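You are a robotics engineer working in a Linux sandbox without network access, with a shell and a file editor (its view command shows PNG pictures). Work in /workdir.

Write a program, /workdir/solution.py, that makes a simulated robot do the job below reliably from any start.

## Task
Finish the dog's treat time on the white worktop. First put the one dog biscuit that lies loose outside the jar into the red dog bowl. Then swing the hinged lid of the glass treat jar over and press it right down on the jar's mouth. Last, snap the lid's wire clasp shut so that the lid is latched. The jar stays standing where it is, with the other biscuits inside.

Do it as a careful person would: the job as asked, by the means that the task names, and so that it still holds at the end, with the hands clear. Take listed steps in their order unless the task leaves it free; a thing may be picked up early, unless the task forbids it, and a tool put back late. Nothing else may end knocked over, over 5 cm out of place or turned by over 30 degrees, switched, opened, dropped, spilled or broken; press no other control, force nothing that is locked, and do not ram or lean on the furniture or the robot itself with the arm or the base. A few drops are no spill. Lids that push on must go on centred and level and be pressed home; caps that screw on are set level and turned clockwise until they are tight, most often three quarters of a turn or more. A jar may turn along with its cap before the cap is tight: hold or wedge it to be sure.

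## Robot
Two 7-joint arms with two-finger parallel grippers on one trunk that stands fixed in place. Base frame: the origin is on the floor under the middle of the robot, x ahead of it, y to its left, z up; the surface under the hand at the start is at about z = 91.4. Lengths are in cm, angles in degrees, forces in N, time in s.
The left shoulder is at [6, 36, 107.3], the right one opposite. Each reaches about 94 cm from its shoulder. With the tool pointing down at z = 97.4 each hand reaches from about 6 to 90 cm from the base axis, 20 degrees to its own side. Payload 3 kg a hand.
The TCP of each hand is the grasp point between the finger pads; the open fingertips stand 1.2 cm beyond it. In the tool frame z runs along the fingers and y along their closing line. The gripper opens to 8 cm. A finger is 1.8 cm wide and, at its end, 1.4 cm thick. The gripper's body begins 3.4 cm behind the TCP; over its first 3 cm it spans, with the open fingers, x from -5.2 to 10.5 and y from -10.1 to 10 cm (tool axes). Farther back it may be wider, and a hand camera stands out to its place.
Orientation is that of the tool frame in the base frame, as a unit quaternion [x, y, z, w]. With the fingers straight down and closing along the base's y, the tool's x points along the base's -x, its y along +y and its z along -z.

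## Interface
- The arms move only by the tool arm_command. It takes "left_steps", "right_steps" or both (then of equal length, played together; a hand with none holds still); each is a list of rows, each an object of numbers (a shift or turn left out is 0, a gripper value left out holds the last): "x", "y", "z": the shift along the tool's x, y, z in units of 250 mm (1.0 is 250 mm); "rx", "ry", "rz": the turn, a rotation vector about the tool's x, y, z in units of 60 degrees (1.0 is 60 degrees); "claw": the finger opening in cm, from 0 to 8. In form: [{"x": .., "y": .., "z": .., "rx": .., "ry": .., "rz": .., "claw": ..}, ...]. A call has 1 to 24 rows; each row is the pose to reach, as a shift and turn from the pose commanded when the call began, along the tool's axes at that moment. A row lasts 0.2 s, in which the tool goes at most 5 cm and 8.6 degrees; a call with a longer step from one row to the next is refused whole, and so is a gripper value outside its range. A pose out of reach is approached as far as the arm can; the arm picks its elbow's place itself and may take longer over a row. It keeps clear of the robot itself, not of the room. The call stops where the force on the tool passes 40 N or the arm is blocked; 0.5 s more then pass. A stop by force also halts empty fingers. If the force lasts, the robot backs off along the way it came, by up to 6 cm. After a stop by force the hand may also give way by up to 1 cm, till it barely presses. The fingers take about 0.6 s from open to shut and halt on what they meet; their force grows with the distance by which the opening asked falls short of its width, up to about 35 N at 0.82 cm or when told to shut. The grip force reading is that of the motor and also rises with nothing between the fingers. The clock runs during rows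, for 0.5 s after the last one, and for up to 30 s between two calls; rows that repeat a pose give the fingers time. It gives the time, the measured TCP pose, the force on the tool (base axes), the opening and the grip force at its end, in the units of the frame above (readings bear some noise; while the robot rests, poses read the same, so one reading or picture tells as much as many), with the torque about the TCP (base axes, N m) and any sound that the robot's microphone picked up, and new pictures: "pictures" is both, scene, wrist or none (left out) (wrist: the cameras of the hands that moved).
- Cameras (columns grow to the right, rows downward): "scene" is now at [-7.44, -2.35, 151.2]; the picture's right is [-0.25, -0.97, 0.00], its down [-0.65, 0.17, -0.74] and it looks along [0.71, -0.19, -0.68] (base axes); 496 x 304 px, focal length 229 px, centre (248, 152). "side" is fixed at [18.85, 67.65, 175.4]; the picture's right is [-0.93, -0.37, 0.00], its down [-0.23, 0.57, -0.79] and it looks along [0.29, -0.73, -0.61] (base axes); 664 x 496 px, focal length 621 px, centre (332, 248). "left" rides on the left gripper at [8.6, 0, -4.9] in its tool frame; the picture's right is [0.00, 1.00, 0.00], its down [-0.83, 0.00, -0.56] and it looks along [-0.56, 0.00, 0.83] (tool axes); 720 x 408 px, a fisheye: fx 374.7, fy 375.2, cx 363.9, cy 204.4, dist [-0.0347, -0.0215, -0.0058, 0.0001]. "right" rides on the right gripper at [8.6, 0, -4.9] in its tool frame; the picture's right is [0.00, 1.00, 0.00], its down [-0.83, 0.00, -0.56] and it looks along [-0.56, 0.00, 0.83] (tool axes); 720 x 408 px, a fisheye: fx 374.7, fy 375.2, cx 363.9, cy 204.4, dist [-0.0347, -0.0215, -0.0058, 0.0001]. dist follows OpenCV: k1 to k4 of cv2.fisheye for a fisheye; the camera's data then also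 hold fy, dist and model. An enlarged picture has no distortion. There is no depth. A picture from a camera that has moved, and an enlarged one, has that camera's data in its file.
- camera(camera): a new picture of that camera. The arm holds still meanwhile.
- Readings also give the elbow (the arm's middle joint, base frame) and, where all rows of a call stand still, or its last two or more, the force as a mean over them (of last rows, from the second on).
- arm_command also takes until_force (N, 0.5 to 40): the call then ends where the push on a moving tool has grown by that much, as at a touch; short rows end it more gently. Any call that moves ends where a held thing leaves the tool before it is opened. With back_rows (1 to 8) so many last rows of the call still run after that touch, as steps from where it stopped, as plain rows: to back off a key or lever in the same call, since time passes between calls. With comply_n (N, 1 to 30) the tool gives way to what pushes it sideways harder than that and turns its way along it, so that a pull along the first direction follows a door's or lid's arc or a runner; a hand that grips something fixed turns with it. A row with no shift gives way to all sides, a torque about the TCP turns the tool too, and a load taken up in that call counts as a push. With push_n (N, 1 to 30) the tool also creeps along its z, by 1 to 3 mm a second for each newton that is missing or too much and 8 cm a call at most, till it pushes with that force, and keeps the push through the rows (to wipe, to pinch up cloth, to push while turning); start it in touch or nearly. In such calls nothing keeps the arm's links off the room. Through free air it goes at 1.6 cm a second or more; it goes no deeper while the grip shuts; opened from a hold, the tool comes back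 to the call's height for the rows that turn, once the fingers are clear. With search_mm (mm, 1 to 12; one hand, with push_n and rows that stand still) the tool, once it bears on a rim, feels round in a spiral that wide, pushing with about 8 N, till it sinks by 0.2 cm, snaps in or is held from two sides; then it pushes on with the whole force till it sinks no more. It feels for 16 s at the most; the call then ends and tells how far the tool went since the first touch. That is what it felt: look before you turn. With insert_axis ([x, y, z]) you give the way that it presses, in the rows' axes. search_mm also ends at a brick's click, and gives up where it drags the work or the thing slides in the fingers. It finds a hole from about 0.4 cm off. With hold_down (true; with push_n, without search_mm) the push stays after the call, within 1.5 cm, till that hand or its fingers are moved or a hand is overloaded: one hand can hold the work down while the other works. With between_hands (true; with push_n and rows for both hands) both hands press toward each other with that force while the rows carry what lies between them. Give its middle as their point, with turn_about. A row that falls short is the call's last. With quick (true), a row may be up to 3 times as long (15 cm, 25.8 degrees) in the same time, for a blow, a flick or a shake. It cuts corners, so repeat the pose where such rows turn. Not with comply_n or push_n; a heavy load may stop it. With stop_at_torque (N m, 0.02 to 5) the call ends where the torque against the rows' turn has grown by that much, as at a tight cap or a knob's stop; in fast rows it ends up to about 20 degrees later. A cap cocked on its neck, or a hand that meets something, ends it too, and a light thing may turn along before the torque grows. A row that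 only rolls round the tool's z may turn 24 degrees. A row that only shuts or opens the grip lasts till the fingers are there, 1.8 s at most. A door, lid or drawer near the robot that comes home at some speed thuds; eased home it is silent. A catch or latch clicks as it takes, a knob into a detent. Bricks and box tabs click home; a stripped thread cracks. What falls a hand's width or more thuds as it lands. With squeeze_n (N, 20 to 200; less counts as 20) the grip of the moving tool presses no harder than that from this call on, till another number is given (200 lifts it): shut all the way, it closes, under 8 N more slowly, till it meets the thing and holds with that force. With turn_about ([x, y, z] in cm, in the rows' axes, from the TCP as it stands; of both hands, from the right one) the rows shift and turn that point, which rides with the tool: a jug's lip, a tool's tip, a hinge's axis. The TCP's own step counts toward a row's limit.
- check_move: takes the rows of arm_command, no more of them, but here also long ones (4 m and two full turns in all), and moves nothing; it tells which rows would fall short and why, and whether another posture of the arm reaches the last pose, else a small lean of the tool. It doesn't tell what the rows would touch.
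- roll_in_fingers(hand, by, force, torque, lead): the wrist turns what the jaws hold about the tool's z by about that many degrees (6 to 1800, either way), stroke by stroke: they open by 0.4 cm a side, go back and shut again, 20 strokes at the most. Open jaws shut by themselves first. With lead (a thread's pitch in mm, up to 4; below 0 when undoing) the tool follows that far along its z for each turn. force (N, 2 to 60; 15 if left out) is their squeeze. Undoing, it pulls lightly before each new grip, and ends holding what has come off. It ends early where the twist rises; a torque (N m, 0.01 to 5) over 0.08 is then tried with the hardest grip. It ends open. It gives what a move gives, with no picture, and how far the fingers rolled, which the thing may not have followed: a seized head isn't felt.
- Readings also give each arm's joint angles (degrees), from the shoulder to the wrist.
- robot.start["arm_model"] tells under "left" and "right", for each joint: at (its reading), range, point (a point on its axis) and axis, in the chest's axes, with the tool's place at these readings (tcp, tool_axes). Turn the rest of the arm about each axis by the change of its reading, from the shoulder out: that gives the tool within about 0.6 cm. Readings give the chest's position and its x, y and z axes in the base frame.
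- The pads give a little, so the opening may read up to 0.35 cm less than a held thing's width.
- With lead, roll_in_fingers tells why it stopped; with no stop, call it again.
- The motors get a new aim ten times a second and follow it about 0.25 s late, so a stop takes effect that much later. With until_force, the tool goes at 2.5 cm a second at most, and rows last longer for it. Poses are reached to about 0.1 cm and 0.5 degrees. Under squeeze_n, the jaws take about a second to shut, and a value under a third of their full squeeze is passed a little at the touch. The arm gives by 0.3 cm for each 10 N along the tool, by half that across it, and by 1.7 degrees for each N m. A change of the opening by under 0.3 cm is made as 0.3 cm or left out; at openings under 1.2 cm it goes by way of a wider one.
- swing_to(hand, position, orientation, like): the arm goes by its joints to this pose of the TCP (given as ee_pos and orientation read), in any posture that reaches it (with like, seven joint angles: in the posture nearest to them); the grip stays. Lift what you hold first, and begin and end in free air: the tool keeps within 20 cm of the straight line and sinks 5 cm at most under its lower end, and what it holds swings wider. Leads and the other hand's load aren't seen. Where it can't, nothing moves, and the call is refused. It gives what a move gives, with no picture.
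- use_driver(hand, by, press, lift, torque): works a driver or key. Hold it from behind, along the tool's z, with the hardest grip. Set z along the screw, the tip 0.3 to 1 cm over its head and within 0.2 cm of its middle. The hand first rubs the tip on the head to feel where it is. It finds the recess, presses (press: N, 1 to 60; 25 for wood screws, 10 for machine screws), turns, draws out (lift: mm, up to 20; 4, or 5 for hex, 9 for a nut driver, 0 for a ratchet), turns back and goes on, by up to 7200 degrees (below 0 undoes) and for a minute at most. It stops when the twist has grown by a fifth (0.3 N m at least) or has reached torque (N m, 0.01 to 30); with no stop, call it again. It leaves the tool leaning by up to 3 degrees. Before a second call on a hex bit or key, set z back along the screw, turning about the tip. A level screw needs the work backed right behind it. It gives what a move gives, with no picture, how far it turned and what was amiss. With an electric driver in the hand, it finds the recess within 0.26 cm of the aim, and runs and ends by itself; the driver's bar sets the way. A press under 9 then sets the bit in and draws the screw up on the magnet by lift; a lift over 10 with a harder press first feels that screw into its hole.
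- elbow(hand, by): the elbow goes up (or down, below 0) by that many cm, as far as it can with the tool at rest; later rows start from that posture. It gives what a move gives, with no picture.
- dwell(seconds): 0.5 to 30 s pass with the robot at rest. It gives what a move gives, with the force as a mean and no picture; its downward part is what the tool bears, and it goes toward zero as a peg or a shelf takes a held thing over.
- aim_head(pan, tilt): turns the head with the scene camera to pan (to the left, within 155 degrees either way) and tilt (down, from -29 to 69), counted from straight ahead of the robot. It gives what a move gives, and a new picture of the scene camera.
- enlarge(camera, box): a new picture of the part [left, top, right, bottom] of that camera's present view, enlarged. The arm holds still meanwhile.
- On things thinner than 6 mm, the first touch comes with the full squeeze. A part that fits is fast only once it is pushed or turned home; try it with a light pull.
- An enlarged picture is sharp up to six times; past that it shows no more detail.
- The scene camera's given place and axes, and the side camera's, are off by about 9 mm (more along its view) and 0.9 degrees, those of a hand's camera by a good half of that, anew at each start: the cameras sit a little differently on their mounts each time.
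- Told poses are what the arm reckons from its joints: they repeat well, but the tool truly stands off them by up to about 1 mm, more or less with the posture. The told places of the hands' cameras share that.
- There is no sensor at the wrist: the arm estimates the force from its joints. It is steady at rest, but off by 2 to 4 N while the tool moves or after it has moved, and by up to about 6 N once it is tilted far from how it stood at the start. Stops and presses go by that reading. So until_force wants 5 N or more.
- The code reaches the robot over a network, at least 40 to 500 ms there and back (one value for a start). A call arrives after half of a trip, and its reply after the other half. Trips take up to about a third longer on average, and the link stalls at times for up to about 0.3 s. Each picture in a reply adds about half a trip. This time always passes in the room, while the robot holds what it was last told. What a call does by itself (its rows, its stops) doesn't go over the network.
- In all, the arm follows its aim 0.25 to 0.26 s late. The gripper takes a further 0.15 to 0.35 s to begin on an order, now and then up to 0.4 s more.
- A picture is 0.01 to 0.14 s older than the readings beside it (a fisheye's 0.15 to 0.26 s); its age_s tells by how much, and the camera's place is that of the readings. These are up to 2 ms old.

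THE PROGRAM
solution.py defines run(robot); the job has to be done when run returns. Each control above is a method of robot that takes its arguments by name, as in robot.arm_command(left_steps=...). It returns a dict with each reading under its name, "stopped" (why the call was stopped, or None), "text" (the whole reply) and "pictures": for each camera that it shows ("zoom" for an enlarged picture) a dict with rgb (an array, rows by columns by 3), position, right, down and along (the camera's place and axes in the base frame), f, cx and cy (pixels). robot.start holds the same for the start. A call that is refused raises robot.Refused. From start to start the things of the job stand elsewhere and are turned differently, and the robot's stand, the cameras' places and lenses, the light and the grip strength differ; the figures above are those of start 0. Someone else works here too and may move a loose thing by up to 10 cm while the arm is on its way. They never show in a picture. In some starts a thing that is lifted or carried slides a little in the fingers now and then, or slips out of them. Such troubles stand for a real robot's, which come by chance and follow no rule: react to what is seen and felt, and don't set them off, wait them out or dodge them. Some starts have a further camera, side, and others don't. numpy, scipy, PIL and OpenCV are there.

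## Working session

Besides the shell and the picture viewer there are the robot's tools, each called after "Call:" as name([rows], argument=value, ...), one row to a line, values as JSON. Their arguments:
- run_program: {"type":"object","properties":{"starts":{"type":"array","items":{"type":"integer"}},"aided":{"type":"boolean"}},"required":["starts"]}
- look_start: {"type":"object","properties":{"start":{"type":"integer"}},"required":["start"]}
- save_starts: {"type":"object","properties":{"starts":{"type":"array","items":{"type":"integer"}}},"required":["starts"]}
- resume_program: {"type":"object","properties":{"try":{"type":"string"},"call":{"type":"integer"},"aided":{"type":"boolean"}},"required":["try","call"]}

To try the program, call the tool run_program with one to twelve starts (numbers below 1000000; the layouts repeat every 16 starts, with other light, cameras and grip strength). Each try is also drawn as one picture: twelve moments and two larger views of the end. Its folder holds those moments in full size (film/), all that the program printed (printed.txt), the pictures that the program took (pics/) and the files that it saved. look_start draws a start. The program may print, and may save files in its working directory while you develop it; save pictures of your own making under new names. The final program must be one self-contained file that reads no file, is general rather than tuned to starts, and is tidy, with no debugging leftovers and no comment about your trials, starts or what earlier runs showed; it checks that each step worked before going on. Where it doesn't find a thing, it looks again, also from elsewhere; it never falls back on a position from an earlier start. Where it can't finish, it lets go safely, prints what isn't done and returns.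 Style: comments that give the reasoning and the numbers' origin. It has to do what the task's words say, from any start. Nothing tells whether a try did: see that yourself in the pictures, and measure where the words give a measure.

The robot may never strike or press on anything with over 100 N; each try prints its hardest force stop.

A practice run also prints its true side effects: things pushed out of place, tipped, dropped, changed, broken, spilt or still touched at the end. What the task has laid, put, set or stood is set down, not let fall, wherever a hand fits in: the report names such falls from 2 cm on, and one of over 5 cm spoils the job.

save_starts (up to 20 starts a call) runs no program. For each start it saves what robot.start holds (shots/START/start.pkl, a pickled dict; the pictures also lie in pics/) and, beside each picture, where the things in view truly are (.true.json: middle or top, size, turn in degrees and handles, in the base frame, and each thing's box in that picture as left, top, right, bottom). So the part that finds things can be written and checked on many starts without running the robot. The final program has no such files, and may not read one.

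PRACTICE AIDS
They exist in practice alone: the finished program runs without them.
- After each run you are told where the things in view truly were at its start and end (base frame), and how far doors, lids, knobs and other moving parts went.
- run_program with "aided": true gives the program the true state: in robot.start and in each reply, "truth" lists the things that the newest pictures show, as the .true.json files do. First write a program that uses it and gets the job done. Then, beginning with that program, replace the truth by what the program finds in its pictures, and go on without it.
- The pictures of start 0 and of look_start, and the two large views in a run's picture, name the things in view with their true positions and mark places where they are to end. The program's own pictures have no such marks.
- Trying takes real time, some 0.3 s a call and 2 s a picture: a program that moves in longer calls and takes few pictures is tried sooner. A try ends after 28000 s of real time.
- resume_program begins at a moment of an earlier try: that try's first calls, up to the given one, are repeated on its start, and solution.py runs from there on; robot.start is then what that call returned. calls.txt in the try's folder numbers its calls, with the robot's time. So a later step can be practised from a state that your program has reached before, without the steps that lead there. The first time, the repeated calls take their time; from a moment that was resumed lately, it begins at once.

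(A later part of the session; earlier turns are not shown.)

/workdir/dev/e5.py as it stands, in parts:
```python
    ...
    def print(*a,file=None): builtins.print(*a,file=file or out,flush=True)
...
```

Call:
run_program(starts=[209,211])

```text
start 209: the program ran to its end; ended at 296 s after 228 calls; force stops 1, the hardest at 40 N; side effects: biscuit was pushed out of place; biscuit was pushed out of place; biscuit was pushed out of place; picture: runs/017_start209/film.png
truly, at the start (base frame, cm): spare dog biscuit middle [42.7, -4.2, 92.0], turned 167.0 degrees; dog food bowl middle [34.1, -39.8, 94.1], turned 47.0 degrees; treat jar lid middle [74.8, 10.5, 119.1], turned to 150.0 degrees (shut 0.0, open 150.0); jar clasp middle [77.4, 13.0, 126.3], turned to 75.0 degrees (shut 0.0, open 75.0); velvet hanger middle [70.0, 47.1, 125.0], turned 180.0 degrees
truly, at the end (base frame, cm): spare dog biscuit middle [34.6, -39.8, 93.0], turned -180.0 degrees; dog food bowl middle [34.1, -39.8, 94.1], turned 47.0 degrees; treat jar lid middle [70.1, 5.6, 113.1], turned to -0.0 degrees (shut 0.0, open 150.0); jar clasp middle [67.6, 2.5, 108.0], turned to 0.0 degrees (shut 0.0, open 75.0); dotted dog lead middle [63.1, -12.2, 93.0], its own corners [[59.3, -4.4, 91.5], [63.4, -16.8, 91.5], [63.4, -16.8, 94.5], [59.3, -4.4, 94.5]], 19% lying open; lead loop clamp middle [63.7, -16.8, 93.1], turned 63.0 degrees; snap hook middle [60.8, -0.6, 93.1], turned -122.0 degrees; dog biscuit middle [70.1, 2.8, 98.4], turned -29.0 degrees; dog biscuit middle [67.7, 6.9, 99.6], turned 85.0 degrees; dog biscuit middle [68.7, 7.2, 97.8], turned 163.0 degrees; dog biscuit middle [71.7, 3.0, 96.0], turned -26.0 degrees; dog biscuit middle [67.3,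 10.0, 98.9], turned -118.0 degrees; dog biscuit middle [71.4, 8.0, 100.2], turned -46.0 degrees; dog biscuit middle [68.8, 5.0, 94.0], turned 93.0 degrees; dog biscuit middle [73.7, 4.7, 98.0], turned -101.0 degrees; dog biscuit middle [72.0, 3.1, 94.6], turned -27.0 degrees
truly, parts that move: treat jar lid turns from 0 (shut) to 150 (open) degrees: 150 at the start, -0 to 150 on the way, -0 at the end; jar clasp turns from 0 (shut) to 75 (open) degrees: 75 at the start, 0 to 75 on the way, 0 at the end; left drawer slides from 0 (shut) to 420 (open) mm: 0 at the start, 0 to 0 on the way, 0 at the end; right drawer slides from 0 (shut) to 420 (open) mm: 0 at the start, 0 to 0 on the way, 0 at the end; left sunglasses arm turns from 0 (shut) to 87 (open) degrees: -0 at the start, -0 to -0 on the way, -0 at the end; crate bolt slides from 0 (shut) to 43 (open) mm: 0 at the start, 0 to 0 on the way, 0 at the end; right sunglasses arm turns from 0 (shut) to 87 (open) degrees: -0 at the start, -0 to -0 on the way, -0 at the end
("the jar's open lid", np.False_, False) ['+', '-', '-', '+', '-', '-', '-', '+']
('the loose biscuit', np.False_, False) ['+', '+', '+', '+', '+', '+', '+', '+']
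('the red bowl', np.False_, False) ['+', '+', '+', '+', '+', '+', '+', '+']
('the red bowl', np.True_, False) ['+', '+', '+', '+', '+', '+', '+', '+']
('the loose biscuit', np.True_, False) ['+', '+', '+', '+', '+', '+', '+', '+']
("the jar's open lid", False, True) ['+', '-', '-', '+', '-', '-', '+', '+']
Not done: latch the clasp. Reason: the clasp did not click.

start 211: the program ran to its end; ended at 332 s after 230 calls; force stops 0; side effects: biscuit was pushed out of place; biscuit was pushed out of place; biscuit was pushed out of place; picture: runs/017_start211/film.png
truly, at the start (base frame, cm): spare dog biscuit middle [31.5, 7.9, 92.0], turned 12.0 degrees; dog food bowl middle [40.5, -17.4, 94.1], turned 161.0 degrees; treat jar lid middle [79.8, 20.5, 119.1], turned to 150.0 degrees (shut 0.0, open 150.0); jar clasp middle [82.4, 23.0, 126.3], turned to 75.0 degrees (shut 0.0, open 75.0)
truly, at the end (base frame, cm): spare dog biscuit middle [40.6, -17.3, 93.0], turned 0.0 degrees; dog food bowl middle [40.5, -17.4, 94.1], turned 161.0 degrees; treat jar lid middle [74.5, 14.9, 113.1], turned to -0.0 degrees (shut 0.0, open 150.0); jar clasp middle [71.9, 12.0, 108.0], turned to 0.0 degrees (shut 0.0, open 75.0); dotted dog lead middle [68.1, -2.2, 93.0], its own corners [[64.3, 5.6, 91.5], [68.4, -6.8, 91.5], [68.4, -6.8, 94.5], [64.3, 5.6, 94.5]], 19% lying open; lead loop clamp middle [68.7, -6.8, 93.1], turned 63.0 degrees; snap hook middle [65.9, 9.4, 93.1], turned -122.0 degrees; dog biscuit middle [73.7, 13.2, 98.9], turned 5.0 degrees; dog biscuit middle [72.1, 16.4, 99.6], turned 79.0 degrees; dog biscuit middle [73.2, 16.5, 97.9], turned 160.0 degrees; dog biscuit middle [75.9, 12.3, 96.0], turned -26.0 degrees;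 dog biscuit middle [75.9, 17.2, 100.1], turned -50.0 degrees; dog biscuit middle [71.8, 19.5, 98.8], turned -118.0 degrees; dog biscuit middle [72.9, 14.3, 93.9], turned 105.0 degrees; dog biscuit middle [78.0, 13.8, 98.0], turned -105.0 degrees; dog biscuit middle [76.2, 12.4, 94.6], turned -28.0 degrees
truly, parts that move: treat jar lid turns from 0 (shut) to 150 (open) degrees: 150 at the start, -0 to 150 on the way, -0 at the end; jar clasp turns from 0 (shut) to 75 (open) degrees: 75 at the start, -0 to 75 on the way, 0 at the end; left drawer slides from 0 (shut) to 420 (open) mm: 0 at the start, 0 to 0 on the way, 0 at the end; crate bolt slides from 0 (shut) to 43 (open) mm: 0 at the start, 0 to 0 on the way, 0 at the end; right drawer slides from 0 (shut) to 420 (open) mm: 0 at the start, 0 to 0 on the way, 0 at the end; left sunglasses arm turns from 0 (shut) to 87 (open) degrees: -0 at the start, -0 to -0 on the way, -0 at the end
("the jar's open lid", np.False_, False) ['+', '-', '-', '+', '-', '-', '-', '+']
('the loose biscuit', np.False_, False) ['+', '-', '+', '+', '+', '+', '-', '+']
('the red bowl', np.False_, False) ['+', '+', '+', '+', '+', '+', '+', '+']
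('the red bowl', np.True_, False) ['+', '+', '+', '+', '+', '+', '+', '+']
('the loose biscuit', np.True_, False) ['+', '+', '+', '+', '+', '+', '+', '+']
("the jar's open lid", False, True) ['+', '-', '-', '+', '-', '-', '+', '+']
Not done: latch the clasp. Reason: the clasp did not click.
```

```bash
cd /workdir; sed -n '/^press_lid/,$p' runs/017_start209/log.txt | cut -c1-175 | head -64; grep -n stopped runs/017_start209/log.txt | cut -c1-220
```

```text
press_lid  None
    199.3 r 4 l [1.92, 0.46, 0.01] [1.0, 25.7, -3.3] 3.0 r [14.9, -5.71, 0.0] [4.7, 0.3, 0.4] 0.0  
    203.3 r 17 l [1.92, 0.46, 0.01] [1.3, 25.8, -2.6] 3.0 r [9.8, -9.13, -0.01] [6.1, -2.1, 0.1] 0.0  
    204.1 l+r 1 l [1.92, 0.45, 0.01] [1.3, 26.4, -1.6] 3.0 r [9.73, -9.16, -0.0] [5.3, -2.2, 1.6] 0.0  
    204.8 l+r 1 l [1.92, 0.46, 0.01] [0.7, 25.5, -3.5] 3.0 r [9.62, -9.09, -0.02] [5.9, -2.6, 1.7] 0.0  
    205.6 l+r 1 l [2.0, 0.45, 0.06] [0.1, 25.9, -4.4] 2.97 r [9.55, -9.07, -0.01] [9.0, -1.9, 0.8] 0.0  
    206.4 l+r 1 l [1.99, 0.44, 0.06] [-1.2, 25.6, -3.2] 3.0 r [9.5, -9.15, -0.03] [9.3, -3.8, 1.0] 0.0  
    207.2 l+r 1 l [2.02, 0.43, 0.08] [-2.9, 26.8, -3.1] 3.04 r [9.48, -9.14, -0.07] [9.0, -4.9, 0.4] 0.0  
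    208.0 l+r 1 l [2.02, 0.43, 0.08] [-3.1, 26.5, -3.0] 3.04 r [9.4, -9.13, -0.12] [12.2, -5.7, 0.6] 0.0  
    208.8 l+r 1 l [2.02, 0.43, 0.08] [-3.2, 26.2, -3.3] 3.04 r [9.34, -9.18, -0.11] [14.3, -6.6, -0.9] 0.0  
    209.6 l+r 1 l [2.04, 0.42, 0.1] [-5.5, 26.2, -3.3] 3.1 r [9.32, -9.16, -0.17] [14.7, -8.0, -0.7] 0.0  
    210.4 l+r 1 l [2.04, 0.42, 0.1] [-5.3, 26.1, -3.7] 3.1 r [9.11, -9.1, -0.16] [15.9, -6.6, -1.2] 0.0  
    211.2 l+r 1 l [2.06, 0.42, 0.11] [-7.5, 26.1, -3.0] 3.1 r [9.06, -9.08, -0.19] [16.3, -6.7, -0.6] 0.0 click 
    211.9 l+r 1 l [2.06, 0.42, 0.11] [-7.5, 26.1, -3.1] 3.1 r [9.04, -9.12, -0.18] [18.5, -7.3, -0.5] 0.0  
    212.7 l+r 1 l [2.08, 0.41, 0.11] [-9.4, 25.4, -5.0] 3.14 r [9.02, -9.14, -0.22] [20.6, -9.5, 0.1] 0.0  
    213.5 l+r 1 l [2.1, 0.37, 0.14] [-11.4, 23.8, -2.9] 3.2 r [8.98, -9.17, -0.26] [23.8, -11.1, 0.5] 0.0  
    214.3 l+r 1 l [2.1, 0.36, 0.15] [-13.3, 23.9, -4.7] 3.23 r [8.91, -9.22, -0.3] [24.0, -10.8, 0.8] 0.0  
    215.2 l+r 1 l [2.09, 0.36, 0.17] [-15.1, 23.7, -3.6] 3.3 r [8.89, -9.22, -0.36] [26.9, -11.3, 1.6] 0.0  
    216.5 l+r 1 l [2.03, 0.36, 0.23] [-18.3, 23.7, -3.1] 3.37 r [8.77, -9.23, -0.39] [27.0, -12.7, 1.3] 0.0  
    217.3 l+r 1 l [2.02, 0.36, 0.24] [-18.4, 23.8, -2.8] 3.37 r [8.72, -9.28, -0.41] [29.5, -14.5, 2.0] 0.0  
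    218.1 l+r 1 l [2.0, 0.36, 0.25] [-19.3, 23.2, -2.6] 3.37 r [8.7, -9.23, -0.43] [30.7, -15.5, 0.4] 0.0  
    218.9 l+r 1 l [1.9, 0.35, 0.27] [-19.5, 24.0, -1.7] 3.43 r [8.58, -9.26, -0.42] [32.1, -16.4, -2.0] 0.0  
    219.7 l+r 1 l [1.84, 0.33, 0.34] [-22.0, 24.2, -0.8] 3.46 r [8.49, -9.24, -0.49] [32.8, -15.9, -2.8] 0.0  
    220.5 l+r 1 l [1.77, 0.34, 0.33] [-23.1, 24.1, -0.1] 3.46 r [8.43, -9.22, -0.45] [33.5, -16.0, -2.6] 0.0  
    221.3 l+r 1 l [1.74, 0.33, 0.35] [-23.3, 24.0, -0.2] 3.5 r [8.38, -9.23, -0.44] [34.7, -16.3, -2.4] 0.0  
    222.5 l+r 1 l [1.49, 0.48, 0.45] [-1.4, 3.1, -1.3] 3.1 r [8.28, -9.32, -0.5] [6.9, -2.6, 0.1] 0.0  stopped in row 1 (right hand): the force on the tool passed its limit at
    224.7 l+r 8 l [1.48, 0.47, 0.43] [0.9, 4.3, 0.3] 3.07 r [10.92, -10.12, -0.43] [3.6, -1.4, 0.5] 0.0  
    226.2 r 5 l [1.48, 0.47, 0.42] [0.7, 4.1, 0.4] 3.07 r [11.83, -10.32, -0.48] [1.7, -0.1, 0.5] 0.0  
    227.4 r 3 l [1.47, 0.47, 0.45] [0.1, 4.8, -0.0] 3.07 r [18.96, -5.08, -0.02] [4.4, -1.8, -0.6] 0.0  
snap_clasp  False
    228.8 r 4 l [1.48, 0.47, 0.44] [1.0, 5.5, -0.3] 3.07 r [15.2, -5.81, -0.0] [6.5, 0.2, 2.8] 0.0  
    232.8 r 17 l [1.48, 0.47, 0.44] [0.8, 5.4, -0.5] 3.07 r [9.7, -9.7, 0.05] [6.4, -1.9, 0.2] 0.0  
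    233.6 l+r 1 l [1.48, 0.47, 0.44] [0.4, 5.1, -0.4] 3.07 r [9.62, -9.71, -0.01] [6.8, -2.0, 0.5] 0.0  
    234.4 l+r 1 l [1.48, 0.47, 0.44] [0.8, 5.4, -0.5] 3.07 r [9.51, -9.6, 0.08] [6.0, -1.4, 1.1] 0.0  
    235.2 l+r 1 l [1.48, 0.47, 0.44] [0.8, 5.4, -0.4] 3.07 r [9.42, -9.61, 0.05] [3.9, -1.3, 0.2] 0.0  
    236.0 l+r 1 l [1.48, 0.47, 0.44] [0.5, 5.3, -0.4] 3.07 r [9.3, -9.54, 0.01] [4.9, -1.1, 0.6] 0.0  
    236.8 l+r 1 l [1.48, 0.47, 0.44] [0.8, 5.4, -0.5] 3.07 r [9.18, -9.45, 0.1] [6.4, -1.1, 0.6] 0.0  
    237.6 l+r 1 l [1.48, 0.47, 0.44] [0.7, 5.3, -0.3] 3.07 r [9.09, -9.45, 0.06] [5.4, -2.2, 0.2] 0.0  
    238.3 l+r 1 l [1.48, 0.47, 0.44] [0.7, 5.3, -0.4] 3.07 r [9.0, -9.46, 0.04] [6.0, -1.6, 1.1] 0.0  
    239.2 l+r 1 l [1.48, 0.47, 0.44] [0.5, 4.9, -0.8] 3.07 r [8.84, -9.38, 0.04] [4.3, -0.5, 1.6] 0.0  
    239.9 l+r 1 l [1.48, 0.47, 0.44] [0.7, 5.4, -0.4] 3.07 r [8.73, -9.36, 0.1] [3.7, -1.7, 1.2] 0.0  
    240.7 l+r 1 l [1.48, 0.47, 0.44] [0.6, 5.3, -0.5] 3.07 r [8.62, -9.28, 0.08] [4.1, -2.6, 0.1] 0.0  
    241.5 l+r 1 l [1.48, 0.47, 0.44] [0.6, 5.4, -0.4] 3.07 r [8.48, -9.25, 0.09] [4.8, -1.4, 0.8] 0.0  
    242.3 l+r 1 l [1.48, 0.47, 0.44] [0.4, 5.2, -0.9] 3.07 r [8.44, -9.23, 0.09] [6.9, -2.4, 1.3] 0.0  
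    243.1 l+r 1 l [1.46, 0.47, 0.42] [-0.2, 4.9, -1.3] 3.07 r [8.38, -9.21, 0.05] [8.6, -2.7, 2.8] 0.0  
    243.9 l+r 1 l [1.45, 0.47, 0.42] [-0.2, 5.1, -1.0] 3.07 r [8.35, -9.21, -0.05] [8.3, -3.4, 0.4] 0.0  
    244.7 l+r 1 l [1.39, 0.49, 0.45] [-1.0, 7.2, 0.0] 3.07 r [8.22, -9.25, -0.07] [10.5, -5.2, -0.3] 0.0  
    245.4 l+r 1 l [1.4, 0.48, 0.45] [-3.9, 5.5, -1.4] 3.1 r [8.2, -9.26, -0.09] [11.1, -6.6, -0.8] 0.0  
    246.2 l+r 1 l [1.36, 0.48, 0.47] [-4.5, 5.7, -0.6] 3.14 r [8.12, -9.31, -0.17] [12.4, -6.4, -0.5] 0.0  
    247.0 l+r 1 l [1.3, 0.49, 0.5] [-6.1, 5.3, 0.4] 3.14 r [8.04, -9.28, -0.11] [14.1, -7.0, -1.1] 0.0  
    247.8 l+r 1 l [1.21, 0.52, 0.53] [-7.4, 4.9, 0.3] 3.17 r [7.91, -9.25, -0.15] [15.4, -8.5, -1.6] 0.0  
    248.6 l+r 1 l [1.18, 0.52, 0.53] [-7.5, 5.1, 0.2] 3.17 r [7.89, -9.21, -0.12] [15.9, -9.2, 0.0] 0.0  
    249.4 l+r 1 l [1.08, 0.53, 0.56] [-8.8, 4.0, 0.4] 3.2 r [7.74, -9.21, -0.21] [15.8, -8.8, -0.8] 0.0  
    250.2 l+r 1 l [1.02, 0.54, 0.58] [-9.4, 5.1, 0.7] 3.23 r [7.68, -9.17, -0.12] [18.8, -9.1, -1.6] 0.0  
    251.0 l+r 1 l [0.97, 0.57, 0.6] [-11.8, 4.6, 1.0] 3.23 r [7.58, -9.2, -0.17] [19.1, -9.4, -0.8] 0.0  
    251.7 l+r 1 l [0.95, 0.58, 0.61] [-11.9, 5.1, 0.6] 3.23 r [7.54, -9.11, -0.14] [19.4, -10.2, -0.4] 0.0  
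    252.5 l+r 1 l [1.0, 0.84, 0.63] [-10.7, 9.1, 1.3] 3.23 r [7.41, -9.14, -0.16] [19.4, -8.4, 0.3] 0.0  
    254.7 l+r 8 l [0.74, 0.58, 0.55] [-3.7, 2.9, 1.0] 3.1 r [9.76, -9.6, 0.11] [2.5, -0.5, -0.5] 0.0  
    256.3 r 5 l [0.74, 0.57, 0.55] [-3.9, 3.3, 1.1] 3.1 r [10.63, -9.83, 0.11] [2.8, -2.4, 2.2] 0.0  
    257.5 r 3 l [0.71, 0.53, 0.5] [-4.3, 4.0, -1.2] 3.14 r [19.06, -5.13, -0.1] [3.8, -2.1, -0.2] 0.0  
snap_clasp  False
    258.9 r 4 l [0.77, 0.54, 0.49] [-4.5, 5.1, -1.1] 3.1 r [14.47, -5.3, 0.06] [3.8, -2.3, -0.5] 0.0  
    262.9 r 17 l [0.76, 0.53, 0.49] [-5.4, 5.8, 1.2] 3.1 r [9.99, -8.75, -0.06] [5.2, -0.9, 0.6] 0.0  
    263.7 l+r 1 l [0.76, 0.53, 0.49] [-5.4, 5.6, 1.3] 3.1 r [9.86, -8.77, -0.06] [4.9, -2.2, -0.3] 0.0  
77:    75.6 r 13 r [34.7, -39.8, 94.0] [-2.1, 0.4, 3.2] 2.97  stopped in row 13 (right hand): the force on the tool changed by as much as was asked; the
178:    195.3 l 24 l [1.91, 0.52, -0.03] [-0.2, 0.3, -1.1] 3.0 r [18.92, -5.07, 0.01] [3.0, -2.0, 1.9] 0.0  stopped in row 15 (left hand): the force on the tool changed by as much as was asked; the 
205:    222.5 l+r 1 l [1.49, 0.48, 0.45] [-1.4, 3.1, -1.3] 3.1 r [8.28, -9.32, -0.5] [6.9, -2.6, 0.1] 0.0  stopped in row 1 (right hand): the force on the tool passed its limit at 40 N (the reading
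```

```bash
cd /workdir && sed -n '/^press_lid/,$p' runs/017_start211/log.txt | cut -c1-150 | head -30; for d in runs/015_*; do grep click $d/log.txt | cut -c1-140; done
```

```text
press_lid  None
    220.6 r 4 l [1.87, 0.52, 0.04] [1.4, 26.0, -1.9] 3.0 r [14.91, -5.74, -0.07] [0.9, -6.1, 1.4] 0.0  
    224.7 r 17 l [1.86, 0.52, 0.05] [1.2, 26.0, -1.7] 3.0 r [9.82, -9.17, 0.05] [-0.8, -4.9, 0.0] 0.0  
    225.6 l+r 1 l [1.86, 0.52, 0.05] [1.5, 26.1, -1.6] 3.0 r [9.69, -9.16, 0.05] [0.9, -5.6, 1.1] 0.0  
    226.5 l+r 1 l [1.86, 0.52, 0.05] [1.2, 26.0, -1.7] 3.0 r [9.65, -9.14, 0.06] [2.0, -7.1, 1.5] 0.0  
    227.4 l+r 1 l [1.89, 0.52, 0.07] [-0.3, 25.9, -3.1] 3.0 r [9.57, -9.09, 0.08] [3.6, -7.2, 1.3] 0.0  
    228.4 l+r 1 l [1.89, 0.52, 0.07] [-0.3, 25.8, -3.0] 3.0 r [9.52, -9.11, -0.02] [3.8, -7.4, 0.5] 0.0  
    229.3 l+r 1 l [1.89, 0.52, 0.07] [-0.4, 25.7, -2.9] 3.0 r [9.47, -9.12, -0.09] [6.8, -8.3, 0.6] 0.0  
    230.2 l+r 1 l [2.01, 0.48, 0.09] [-0.8, 24.7, -1.5] 3.0 r [9.42, -9.15, -0.07] [8.2, -9.4, 0.4] 0.0  
    231.1 l+r 1 l [2.06, 0.46, 0.1] [-4.3, 25.1, -3.6] 3.08 r [9.36, -9.18, -0.13] [10.4, -11.3, -0.1] 0.0  
    232.1 l+r 1 l [2.07, 0.46, 0.11] [-5.3, 23.7, -2.3] 3.08 r [9.26, -9.16, -0.12] [9.5, -10.6, -0.1] 0.0  
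    233.0 l+r 1 l [2.07, 0.46, 0.11] [-5.4, 23.7, -2.3] 3.08 r [9.11, -9.11, -0.05] [10.7, -11.4, -0.2] 0.0 click 
    233.9 l+r 1 l [2.08, 0.45, 0.11] [-7.4, 23.6, -3.6] 3.12 r [9.1, -9.17, -0.11] [13.1, -12.5, 0.7] 0.0  
    234.8 l+r 1 l [2.07, 0.45, 0.12] [-7.6, 23.6, -3.8] 3.12 r [9.0, -9.22, -0.14] [16.3, -14.4, 0.7] 0.0  
    235.7 l+r 1 l [2.09, 0.44, 0.13] [-11.4, 23.6, -4.1] 3.15 r [8.99, -9.18, -0.15] [17.4, -15.1, 0.3] 0.0  
    236.7 l+r 1 l [2.03, 0.43, 0.16] [-11.9, 23.1, -3.3] 3.19 r [8.92, -9.15, -0.16] [18.5, -14.6, 1.0] 0.0  
    237.6 l+r 1 l [1.98, 0.43, 0.19] [-13.1, 23.3, -3.6] 3.23 r [8.87, -9.16, -0.22] [20.5, -15.5, 0.7] 0.0  
    238.5 l+r 1 l [1.92, 0.41, 0.25] [-15.7, 23.3, -2.7] 3.31 r [8.72, -9.21, -0.21] [23.0, -17.6, -0.1] 0.0  
    239.4 l+r 1 l [1.91, 0.4, 0.26] [-16.1, 22.8, -2.9] 3.31 r [8.72, -9.2, -0.23] [22.3, -17.7, -0.1] 0.0  
    241.0 l+r 1 l [1.84, 0.4, 0.32] [-16.5, 22.9, -1.5] 3.34 r [8.63, -9.19, -0.24] [22.2, -17.9, 0.2] 0.0  
    241.9 l+r 1 l [1.79, 0.4, 0.32] [-17.1, 23.0, -1.3] 3.34 r [8.53, -9.2, -0.28] [24.8, -18.6, -1.3] 0.0  
    242.8 l+r 1 l [1.64, 0.4, 0.39] [-20.0, 23.1, -2.0] 3.38 r [8.38, -9.13, -0.31] [24.9, -19.4, -0.2] 0.0  
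    243.7 l+r 1 l [1.62, 0.39, 0.4] [-20.2, 23.0, -2.3] 3.38 r [8.35, -9.19, -0.36] [25.4, -18.6, -0.8] 0.0  
    244.7 l+r 1 l [1.58, 0.41, 0.43] [-21.3, 22.9, -1.6] 3.42 r [8.32, -9.15, -0.35] [26.8, -19.7, -1.9] 0.0  
    245.6 l+r 1 l [1.49, 0.41, 0.46] [-22.6, 22.6, -0.9] 3.42 r [8.22, -9.11, -0.4] [28.3, -21.4, -1.7] 0.0  
    246.5 l+r 1 l [1.42, 0.4, 0.52] [-23.2, 22.7, -0.2] 3.46 r [8.14, -9.1, -0.43] [29.7, -22.0, -2.1] 0.0  
    247.4 l+r 1 l [1.36, 0.38, 0.55] [-24.5, 22.4, -0.2] 3.46 r [8.04, -9.09, -0.45] [30.2, -21.0, -1.3] 0.0  
    248.3 l+r 1 l [1.25, 0.4, 0.61] [-26.4, 22.3, 0.4] 3.46 r [7.91, -9.1, -0.52] [32.4, -22.5, -2.5] 0.0  
    250.7 l+r 8 l [1.06, 0.4, 0.51] [-1.3, 24.5, 8.7] 3.31 r [9.74, -9.09, 0.14] [-1.6, -4.3, 0.8] 0.0  
    252.4 r 5 l [1.05, 0.4, 0.49] [-2.3, 24.1, 8.2] 3.31 r [10.75, -9.4, 0.12] [-0.0, -5.0, 1.6] 0.0  
    107.5 l+r 1 l [2.15, 0.41, 0.14] [-13.8, 21.7, -4.5] 3.19 r [9.23, -9.21, -0.2] [15.6, -8.1, 1.3] 0.0 click 
    102.9 l+r 1 l [2.16, 0.44, 0.11] [-6.3, 21.9, -1.9] 3.04 r [9.12, -9.28, -0.14] [15.2, -7.5, -0.3] 0.0 click 
    105.8 l+r 1 l [2.18, 0.44, 0.11] [-5.7, 27.0, 0.5] 3.08 r [9.23, -9.19, -0.2] [8.3, -4.8, -0.1] 0.0 click 
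    114.8 l+r 1 l [2.05, 0.43, 0.19] [-7.4, 25.4, -4.3] 3.12 r [9.04, -9.2, -0.15] [10.0, -10.7, -0.9] 0.0 click 
    123.1 l+r 1 l [2.19, 0.41, 0.11] [-7.1, 23.9, -1.9] 3.12 r [9.16, -9.14, -0.09] [11.0, -6.7, -0.8] 0.0 click 
    106.1 l+r 1 l [2.46, 0.42, 0.11] [-8.2, 20.0, 0.8] 3.19 r [9.35, -9.26, -0.07] [11.9, -7.6, -0.3] 0.0 click 
    119.9 l+r 1 l [2.24, 0.45, 0.12] [-15.2, 22.5, -3.1] 3.23 r [9.2, -9.26, -0.08] [15.6, -8.8, 1.1] 0.0 click 
    104.6 l+r 1 l [2.1, 0.48, 0.08] [-5.7, 24.0, -0.5] 3.03 r [9.29, -9.15, -0.08] [10.8, 0.6, -0.5] 0.0 click 
```

```bash
cd /workdir && sed -n '/^press_lid/,$p' runs/017_start211/log.txt | cut -c1-130 | sed -n '31,200p' | awk 'NR%4==1 || /snap/ || / l [0-9]+ l/ || /l\+r 8/'; grep -n "^press_lid" -B4 runs/015_start211/log.txt | cut -c1-120; tail -22 runs/015_start211/calls.txt | head -6; tail -22 runs/015_start209/calls.txt | head -6;  grep -n "^press_lid" -B4 runs/015_start209/log.txt | cut -c1-120; grep measure_jar runs/015_start2{09,11}/log.txt
```

```text
    253.8 r 3 l [1.05, 0.4, 0.46] [-3.8, 24.4, 7.5] 3.31 r [18.91, -4.95, 0.06] [-0.1, -5.5, 0.8] 0.0  
snap_clasp  False
    260.4 l+r 1 l [1.05, 0.39, 0.44] [-3.4, 24.4, 5.6] 3.31 r [9.56, -9.46, 0.13] [0.2, -5.7, 0.4] 0.0  
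    264.2 l+r 1 l [1.07, 0.41, 0.41] [-3.3, 24.4, 5.7] 3.31 r [9.09, -9.37, 0.11] [0.7, -5.2, 1.3] 0.0  
    268.1 l+r 1 l [1.07, 0.41, 0.39] [-3.1, 24.6, 5.1] 3.31 r [8.61, -9.2, 0.12] [0.8, -6.4, 1.5] 0.0  
    271.8 l+r 1 l [1.1, 0.41, 0.39] [-5.4, 24.7, 3.8] 3.31 r [8.15, -9.18, 0.13] [-0.6, -6.7, 2.3] 0.0  
    275.4 l+r 1 l [1.09, 0.41, 0.38] [-6.1, 24.4, 3.4] 3.31 r [8.0, -9.16, -0.12] [7.7, -9.2, -0.2] 0.0  
    279.1 l+r 1 l [1.11, 0.4, 0.39] [-14.4, 24.0, -0.6] 3.27 r [7.9, -9.3, -0.26] [17.9, -15.2, -1.3] 0.0  
    282.8 l+r 1 l [1.13, 0.41, 0.5] [-22.8, 22.4, -1.9] 3.38 r [7.74, -9.37, -0.47] [27.2, -19.9, -1.3] 0.0  
    285.1 l+r 8 l [1.06, 0.37, 0.41] [-3.4, 24.5, 6.0] 3.31 r [9.63, -9.57, 0.18] [-0.3, -5.8, 1.8] 0.0  
snap_clasp  False
    296.0 l+r 1 l [1.08, 0.35, 0.37] [-3.7, 25.5, 5.1] 3.31 r [9.71, -8.68, -0.03] [-0.5, -6.0, 0.8] 0.0  
    299.7 l+r 1 l [1.08, 0.39, 0.35] [-4.0, 25.3, 4.2] 3.31 r [9.26, -8.57, 0.03] [0.2, -6.0, 1.1] 0.0  
    303.3 l+r 1 l [1.08, 0.39, 0.35] [-4.0, 25.2, 4.0] 3.31 r [8.84, -8.41, 0.03] [-0.1, -6.5, 0.6] 0.0  
    307.0 l+r 1 l [1.1, 0.39, 0.33] [-6.2, 25.6, 3.8] 3.31 r [8.5, -8.32, 0.06] [4.3, -6.6, 1.6] 0.0  
    310.7 l+r 1 l [1.11, 0.4, 0.33] [-10.6, 25.2, 0.6] 3.31 r [8.31, -8.52, -0.14] [12.7, -12.3, -1.0] 0.0  
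    314.4 l+r 1 l [1.14, 0.4, 0.35] [-18.7, 24.7, -1.4] 3.31 r [8.2, -8.65, -0.29] [22.8, -16.9, 0.1] 0.0  
    319.5 l+r 8 l [1.06, 0.39, 0.4] [-4.3, 25.8, 7.1] 3.31 r [9.98, -8.83, 0.13] [-0.3, -6.1, 0.6] 0.0  
snap_clasp  False
    325.9 l 10 l [1.4, 1.07, 0.01] [-0.9, 2.6, -1.5] 3.08 r [18.95, -5.04, 0.01] [-1.7, -6.1, 0.9] 0.0  
    328.4 l 9 l [0.04, 8.85, 8.93] [-0.9, 0.7, -3.5] 3.04 r [18.96, -5.04, -0.02] [0.4, -5.5, 1.3] 0.0  
    332.0 l 5 l [0.04, 11.91, 14.05] [-0.8, 0.7, -4.0] 3.04 r [24.37, -2.84, -1.15] [-1.2, -6.3, 1.7] 0.0  
64-    89.6 r 4 l [-0.02, 8.94, 9.05] [-1.0, 1.3, -3.9] 0.0 r [18.94, -4.97, 0.03] [-0.3, -5.6, 0.5] 0.0  
65-    92.9 l 9 l [1.94, 2.46, -0.02] [0.5, 1.6, -1.6] 3.0 r [18.95, -4.98, 0.04] [-0.1, -4.9, 1.1] 0.0  
66-    97.2 l 24 l [1.94, 0.51, 0.08] [0.3, 2.1, -1.5] 3.0 r [18.96, -4.98, 0.04] [0.4, -4.4, 1.3] 0.0  stopped in row 1
67-    99.9 l 10 l [1.98, 0.44, 0.1] [1.3, 26.1, -1.6] 3.0 r [18.96, -4.93, 0.08] [0.5, -4.5, 1.2] 0.0   [34.3, 26.6, -2
68:press_lid  None
46 89.6 s arm_command
47 92.9 s arm_command
48 97.2 s arm_command
49 99.9 s arm_command
50 101.6 s arm_command
51 106.5 s arm_command
46 80.9 s arm_command
47 83.5 s arm_command
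48 87.1 s arm_command
49 89.7 s arm_command
50 91.1 s arm_command
51 95.0 s arm_command
64-    80.9 r 4 l [-0.0, 9.03, 8.98] [0.2, -2.1, -2.8] 0.0 r [18.94, -5.01, -0.01] [4.7, -0.5, 0.9] 0.0  
65-    83.5 l 9 l [1.93, 2.41, -0.01] [1.6, -0.7, -1.9] 3.0 r [18.93, -5.02, -0.01] [3.8, -1.8, -0.1] 0.0  
66-    87.1 l 24 l [1.87, 0.58, 0.06] [-0.6, 2.1, -1.1] 3.0 r [18.94, -5.01, 0.01] [3.3, -2.1, 0.7] 0.0  stopped in row 
67-    89.7 l 10 l [1.85, 0.53, 0.07] [0.2, 25.6, -2.8] 3.0 r [18.96, -4.99, 0.03] [3.3, -2.1, 0.6] 0.0   [58.2, 27.6, -
68:press_lid  None
runs/015_start209/log.txt:measure_jar  Jar([72.25, 7.98, 114.9],44.1,151.0)
runs/015_start211/log.txt:measure_jar  Jar([77.12, 17.89, 114.9],44.2,151.0)
```

```bash
cd /workdir && cat > solution.py <<'E'
def run(robot):
    for i in range(11):
        r = robot.camera(camera="right")
        print(r['clock'], sorted([(t['centre'][2], round(t.get('turn', t.get('turned', 0)) or 0)) for t in r['truth'] if t['name'] == 'dog biscuit'], reverse=True)[:7])
        robot.dwell(seconds=30)
    print([t for t in r['truth'] if t['name'] == 'dog biscuit'][0])
E
tail -1 runs/015_start211/calls.txt
```

```text
67 130.6 s arm_command
```

Call:
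resume_program(try="015_start211", call=67, aided=true)

```text
start 211: the program crashed; ended at 131 s after 1 calls; force stops 0; side effects: none; picture: runs/018_start211/film.png
truly, at the start (base frame, cm): spare dog biscuit middle [31.5, 7.9, 92.0], turned 12.0 degrees; dog food bowl middle [40.5, -17.4, 94.1], turned 161.0 degrees; treat jar lid middle [79.8, 20.5, 119.1], turned to 150.0 degrees (shut 0.0, open 150.0); jar clasp middle [82.4, 23.0, 126.3], turned to 75.0 degrees (shut 0.0, open 75.0)
truly, at the end (base frame, cm): spare dog biscuit middle [40.7, -17.3, 93.0], turned 12.0 degrees; dog food bowl middle [40.5, -17.4, 94.1], turned 161.0 degrees; treat jar lid middle [73.4, 14.3, 113.1], turned to -0.0 degrees (shut 0.0, open 150.0); jar clasp middle [70.5, 11.6, 108.0], turned to 0.0 degrees (shut 0.0, open 75.0); dotted dog lead middle [68.1, -2.2, 93.0], its own corners [[64.3, 5.6, 91.5], [68.4, -6.8, 91.5], [68.4, -6.8, 94.5], [64.3, 5.6, 94.5]], 19% lying open; lead loop clamp middle [68.7, -6.8, 93.1], turned 63.0 degrees; dog biscuit middle [71.8, 14.4, 101.7], turned -45.0 degrees; snap hook middle [65.9, 9.4, 93.1], turned -122.0 degrees; dog biscuit middle [71.1, 15.8, 99.6], turned 76.0 degrees; dog biscuit middle [74.1, 11.9, 96.7], turned -32.0 degrees; dog biscuit middle [71.8, 14.3, 95.7], turned 69.0 degrees; dog biscuit middle [72.3, 16.1, 97.9], turned 159.0 degrees; dog biscuit middle [74.8, 16.5, 100.5], turned -51.0 degrees; dog biscuit middle [76.8, 13.0, 98.2], turned -117.0 degrees; dog biscuit middle [71.4, 18.8, 99.0], turned -127.0 degrees; dog biscuit middle [75.1, 11.6, 94.6], turned -35.0 degrees
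truly, parts that move: treat jar lid turns from 0 (shut) to 150 (open) degrees: 150 at the start, -0 to 150 on the way, -0 at the end; jar clasp turns from 0 (shut) to 75 (open) degrees: 75 at the start, -0 to 75 on the way, 0 at the end; left drawer slides from 0 (shut) to 420 (open) mm: 0 at the start, 0 to 0 on the way, 0 at the end; crate bolt slides from 0 (shut) to 43 (open) mm: 0 at the start, 0 to 0 on the way, 0 at the end; right drawer slides from 0 (shut) to 420 (open) mm: 0 at the start, 0 to 0 on the way, 0 at the end; left sunglasses arm turns from 0 (shut) to 87 (open) degrees: -0 at the start, -0 to -0 on the way, -0 at the end
Traceback (most recent call last):
  File "solution.py", line 4, in run
    print(r['clock'], sorted([(t['centre'][2], round(t.get('turn', t.get('turned', 0)) or 0)) for t in r['truth'] if t['name'] == 'dog biscuit'], reverse=True)[:7])
          ~^^^^^^^^^
KeyError: 'clock'
```

```bash
cd /workdir && cat > solution.py <<'E'
def run(robot):
    for i in range(10):
        r = robot.camera(camera="right")
        B = sorted([t for t in r['truth'] if t['name'] == 'dog biscuit'], key=lambda t: -t['centre'][2])
        print(130 + 30 * i, [(t['centre'][2], t.get('turn') or t.get('turned') or t.get('yaw')) for t in B[:7]])
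        robot.dwell(seconds=30)
    print(B[0])
E
```

```text
(no output)
```

Call:
resume_program(try="015_start211", call=67, aided=true)

```text
start 211: the program ran to its end; ended at 441 s after 20 calls; force stops 0; side effects: none; picture: runs/019_start211/film.png
truly, at the start (base frame, cm): spare dog biscuit middle [31.5, 7.9, 92.0], turned 12.0 degrees; dog food bowl middle [40.5, -17.4, 94.1], turned 161.0 degrees; treat jar lid middle [79.8, 20.5, 119.1], turned to 150.0 degrees (shut 0.0, open 150.0); jar clasp middle [82.4, 23.0, 126.3], turned to 75.0 degrees (shut 0.0, open 75.0)
truly, at the end (base frame, cm): spare dog biscuit middle [40.7, -17.3, 93.0], turned 12.0 degrees; dog food bowl middle [40.5, -17.4, 94.1], turned 161.0 degrees; treat jar lid middle [73.4, 14.3, 113.1], turned to -0.0 degrees (shut 0.0, open 150.0); jar clasp middle [70.5, 11.6, 108.0], turned to 0.0 degrees (shut 0.0, open 75.0); dotted dog lead middle [68.1, -2.2, 93.0], its own corners [[64.3, 5.6, 91.5], [68.4, -6.8, 91.5], [68.4, -6.8, 94.5], [64.3, 5.6, 94.5]], 19% lying open; lead loop clamp middle [68.7, -6.8, 93.1], turned 63.0 degrees; dog biscuit middle [71.8, 14.4, 101.7], turned -45.0 degrees; snap hook middle [65.9, 9.4, 93.1], turned -122.0 degrees; dog biscuit middle [71.1, 15.8, 99.6], turned 76.0 degrees; dog biscuit middle [74.1, 11.9, 96.7], turned -32.0 degrees; dog biscuit middle [71.8, 14.3, 95.7], turned 69.0 degrees; dog biscuit middle [72.3, 16.1, 97.9], turned 159.0 degrees; dog biscuit middle [74.8, 16.5, 100.5], turned -51.0 degrees; dog biscuit middle [76.8, 13.0, 98.2], turned -117.0 degrees; dog biscuit middle [71.4, 18.8, 99.0], turned -127.0 degrees; dog biscuit middle [75.1, 11.6, 94.6], turned -35.0 degrees
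truly, parts that move: treat jar lid turns from 0 (shut) to 150 (open) degrees: 150 at the start, -0 to 150 on the way, -0 at the end; jar clasp turns from 0 (shut) to 75 (open) degrees: 75 at the start, 0 to 75 on the way, 0 at the end
130 [(101.7, -45.0), (100.5, -51.0), (99.6, 76.0), (99.0, -127.0), (98.2, -117.0), (97.9, 159.0), (96.7, -32.0)]
160 [(101.7, -45.0), (100.5, -51.0), (99.6, 76.0), (99.0, -127.0), (98.2, -117.0), (97.9, 159.0), (96.7, -32.0)]
190 [(101.7, -45.0), (100.5, -51.0), (99.6, 76.0), (99.0, -127.0), (98.2, -117.0), (97.9, 159.0), (96.7, -32.0)]
220 [(101.7, -45.0), (100.5, -51.0), (99.6, 76.0), (99.0, -127.0), (98.2, -117.0), (97.9, 159.0), (96.7, -32.0)]
250 [(101.7, -45.0), (100.5, -51.0), (99.6, 76.0), (99.0, -127.0), (98.2, -117.0), (97.9, 159.0), (96.7, -32.0)]
280 [(101.7, -45.0), (100.5, -51.0), (99.6, 76.0), (99.0, -127.0), (98.2, -117.0), (97.9, 159.0), (96.7, -32.0)]
310 [(101.7, -45.0), (100.5, -51.0), (99.6, 76.0), (99.0, -127.0), (98.2, -117.0), (97.9, 159.0), (96.7, -32.0)]
340 [(101.7, -45.0), (100.5, -51.0), (99.6, 76.0), (99.0, -127.0), (98.2, -117.0), (97.9, 159.0), (96.7, -32.0)]
370 [(101.7, -45.0), (100.5, -51.0), (99.6, 76.0), (99.0, -127.0), (98.2, -117.0), (97.9, 159.0), (96.7, -32.0)]
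400 [(101.7, -45.0), (100.5, -51.0), (99.6, 76.0), (99.0, -127.0), (98.2, -117.0), (97.9, 159.0), (96.7, -32.0)]
{'name': 'dog biscuit', 'centre': [71.8, 14.4, 101.7], 'size': [4.1, 3.1, 1.3], 'yaw': -45.0, 'tilt': 109, 'foot_top_z': [99.1, 104.3]}
```

```bash
cd /workdir && cat > solution.py <<'E'
def run(robot):
    for i in range(13):
        r = robot.camera(camera="right")
        B = sorted([t for t in r['truth'] if t['name'] == 'dog biscuit'], key=lambda t: -t['centre'][2])
        print(100 + 10 * i, [(t['centre'][2], t['yaw'], t['tilt'] if 'tilt' in t else None) for t in B[:5]])
        robot.dwell(seconds=10)
E
```

```text
(no output)
```

Call:
resume_program(try="015_start211", call=49, aided=true)

```text
start 211: the program ran to its end; ended at 244 s after 26 calls; force stops 0; side effects: jar lid is still touched; picture: runs/020_start211/film.png
truly, at the start (base frame, cm): spare dog biscuit middle [31.5, 7.9, 92.0], turned 12.0 degrees; dog food bowl middle [40.5, -17.4, 94.1], turned 161.0 degrees; treat jar lid middle [79.8, 20.5, 119.1], turned to 150.0 degrees (shut 0.0, open 150.0); jar clasp middle [82.4, 23.0, 126.3], turned to 75.0 degrees (shut 0.0, open 75.0)
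truly, at the end (base frame, cm): spare dog biscuit middle [40.7, -17.3, 93.0], turned 12.0 degrees; dog food bowl middle [40.5, -17.4, 94.1], turned 161.0 degrees; treat jar lid middle [73.4, 14.3, 113.1], turned to -0.0 degrees (shut 0.0, open 150.0); jar clasp middle [68.7, 9.7, 108.6], turned to 71.8 degrees (shut 0.0, open 75.0); dog biscuit middle [74.9, 16.4, 100.2], turned -56.0 degrees; dog biscuit middle [71.1, 15.9, 99.6], turned 78.0 degrees; dog biscuit middle [75.9, 18.2, 98.8], turned 163.0 degrees; glass treat jar middle [76.7, 17.5, 102.8], turned -136.0 degrees; dog biscuit middle [74.4, 11.7, 98.6], turned -173.0 degrees; dog biscuit middle [71.1, 19.0, 98.8], turned -124.0 degrees; snap hook middle [65.9, 9.4, 93.1], turned -122.0 degrees; dog biscuit middle [72.2, 16.1, 97.8], turned 154.0 degrees; dog biscuit middle [76.8, 12.9, 98.0], turned -108.0 degrees; dotted dog lead middle [68.1, -2.2, 93.0], its own corners [[64.3, 5.6, 91.5], [68.4, -6.8, 91.5], [68.4, -6.8, 94.5], [64.3, 5.6, 94.5]], 19% lying open; dog biscuit middle [76.4, 15.1, 97.4], turned -86.0 degrees; dog biscuit middle [74.2, 20.2, 97.4], turned -122.0 degrees
truly, parts that move: treat jar lid turns from 0 (shut) to 150 (open) degrees: 150 at the start, -0 to 150 on the way, -0 at the end; jar clasp turns from 0 (shut) to 75 (open) degrees: 75 at the start, 71.8 to 75 on the way, 71.8 at the end; left drawer slides from 0 (shut) to 420 (open) mm: 0 at the start, 0 to 0 on the way, 0 at the end; crate bolt slides from 0 (shut) to 43 (open) mm: 0 at the start, 0 to 0 on the way, 0 at the end; right drawer slides from 0 (shut) to 420 (open) mm: 0 at the start, 0 to 0 on the way, 0 at the end; left sunglasses arm turns from 0 (shut) to 87 (open) degrees: -0 at the start, -0 to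 -0 on the way, -0 at the end
100 [(101.8, -44.0, 110), (100.6, -50.0, 124), (99.7, 76.0, 146), (99.1, 160.0, 44), (99.1, -128.0, 22)]
110 [(101.7, -44.0, 109), (100.5, -50.0, 125), (99.6, 76.0, 145), (99.1, 160.0, 44), (99.1, -127.0, 22)]
120 [(101.7, -45.0, 109), (100.5, -51.0, 126), (99.6, 76.0, 146), (99.0, 160.0, 43), (99.0, -127.0, 22)]
130 [(101.7, -45.0, 109), (100.4, -51.0, 127), (99.6, 76.0, 146), (99.0, 160.0, 42), (99.0, -126.0, 22)]
140 [(101.6, -45.0, 108), (100.4, -52.0, 129), (99.6, 75.0, 147), (99.0, -126.0, 23), (98.9, 161.0, 41)]
150 [(101.6, -47.0, 108), (100.4, -52.0, 130), (99.6, 74.0, 147), (99.0, -126.0, 23), (98.9, 161.0, 41)]
160 [(100.3, -53.0, 130), (99.6, 74.0, 148), (99.6, 153.0, 77), (98.9, 162.0, 40), (98.9, -125.0, 22)]
170 [(100.3, -54.0, 130), (99.6, 76.0, 149), (99.6, 155.0, 76), (98.9, -124.0, 22), (98.8, 162.0, 40)]
180 [(100.3, -55.0, 131), (99.6, 77.0, 149), (99.5, 158.0, 75), (98.9, -124.0, 22), (98.8, 163.0, 40)]
190 [(100.3, -55.0, 131), (99.6, 77.0, 149), (99.4, 161.0, 75), (98.9, -124.0, 22), (98.8, 163.0, 40)]
200 [(100.2, -55.0, 132), (99.6, 77.0, 149), (98.9, -124.0, 22), (98.8, 163.0, 40), (98.7, -174.0, 59)]
210 [(100.2, -56.0, 132), (99.6, 77.0, 149), (98.9, -124.0, 23), (98.8, 163.0, 40), (98.6, -173.0, 59)]
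220 [(100.2, -56.0, 133), (99.6, 78.0, 150), (98.9, -124.0, 23), (98.8, 163.0, 40), (98.6, -173.0, 58)]
```

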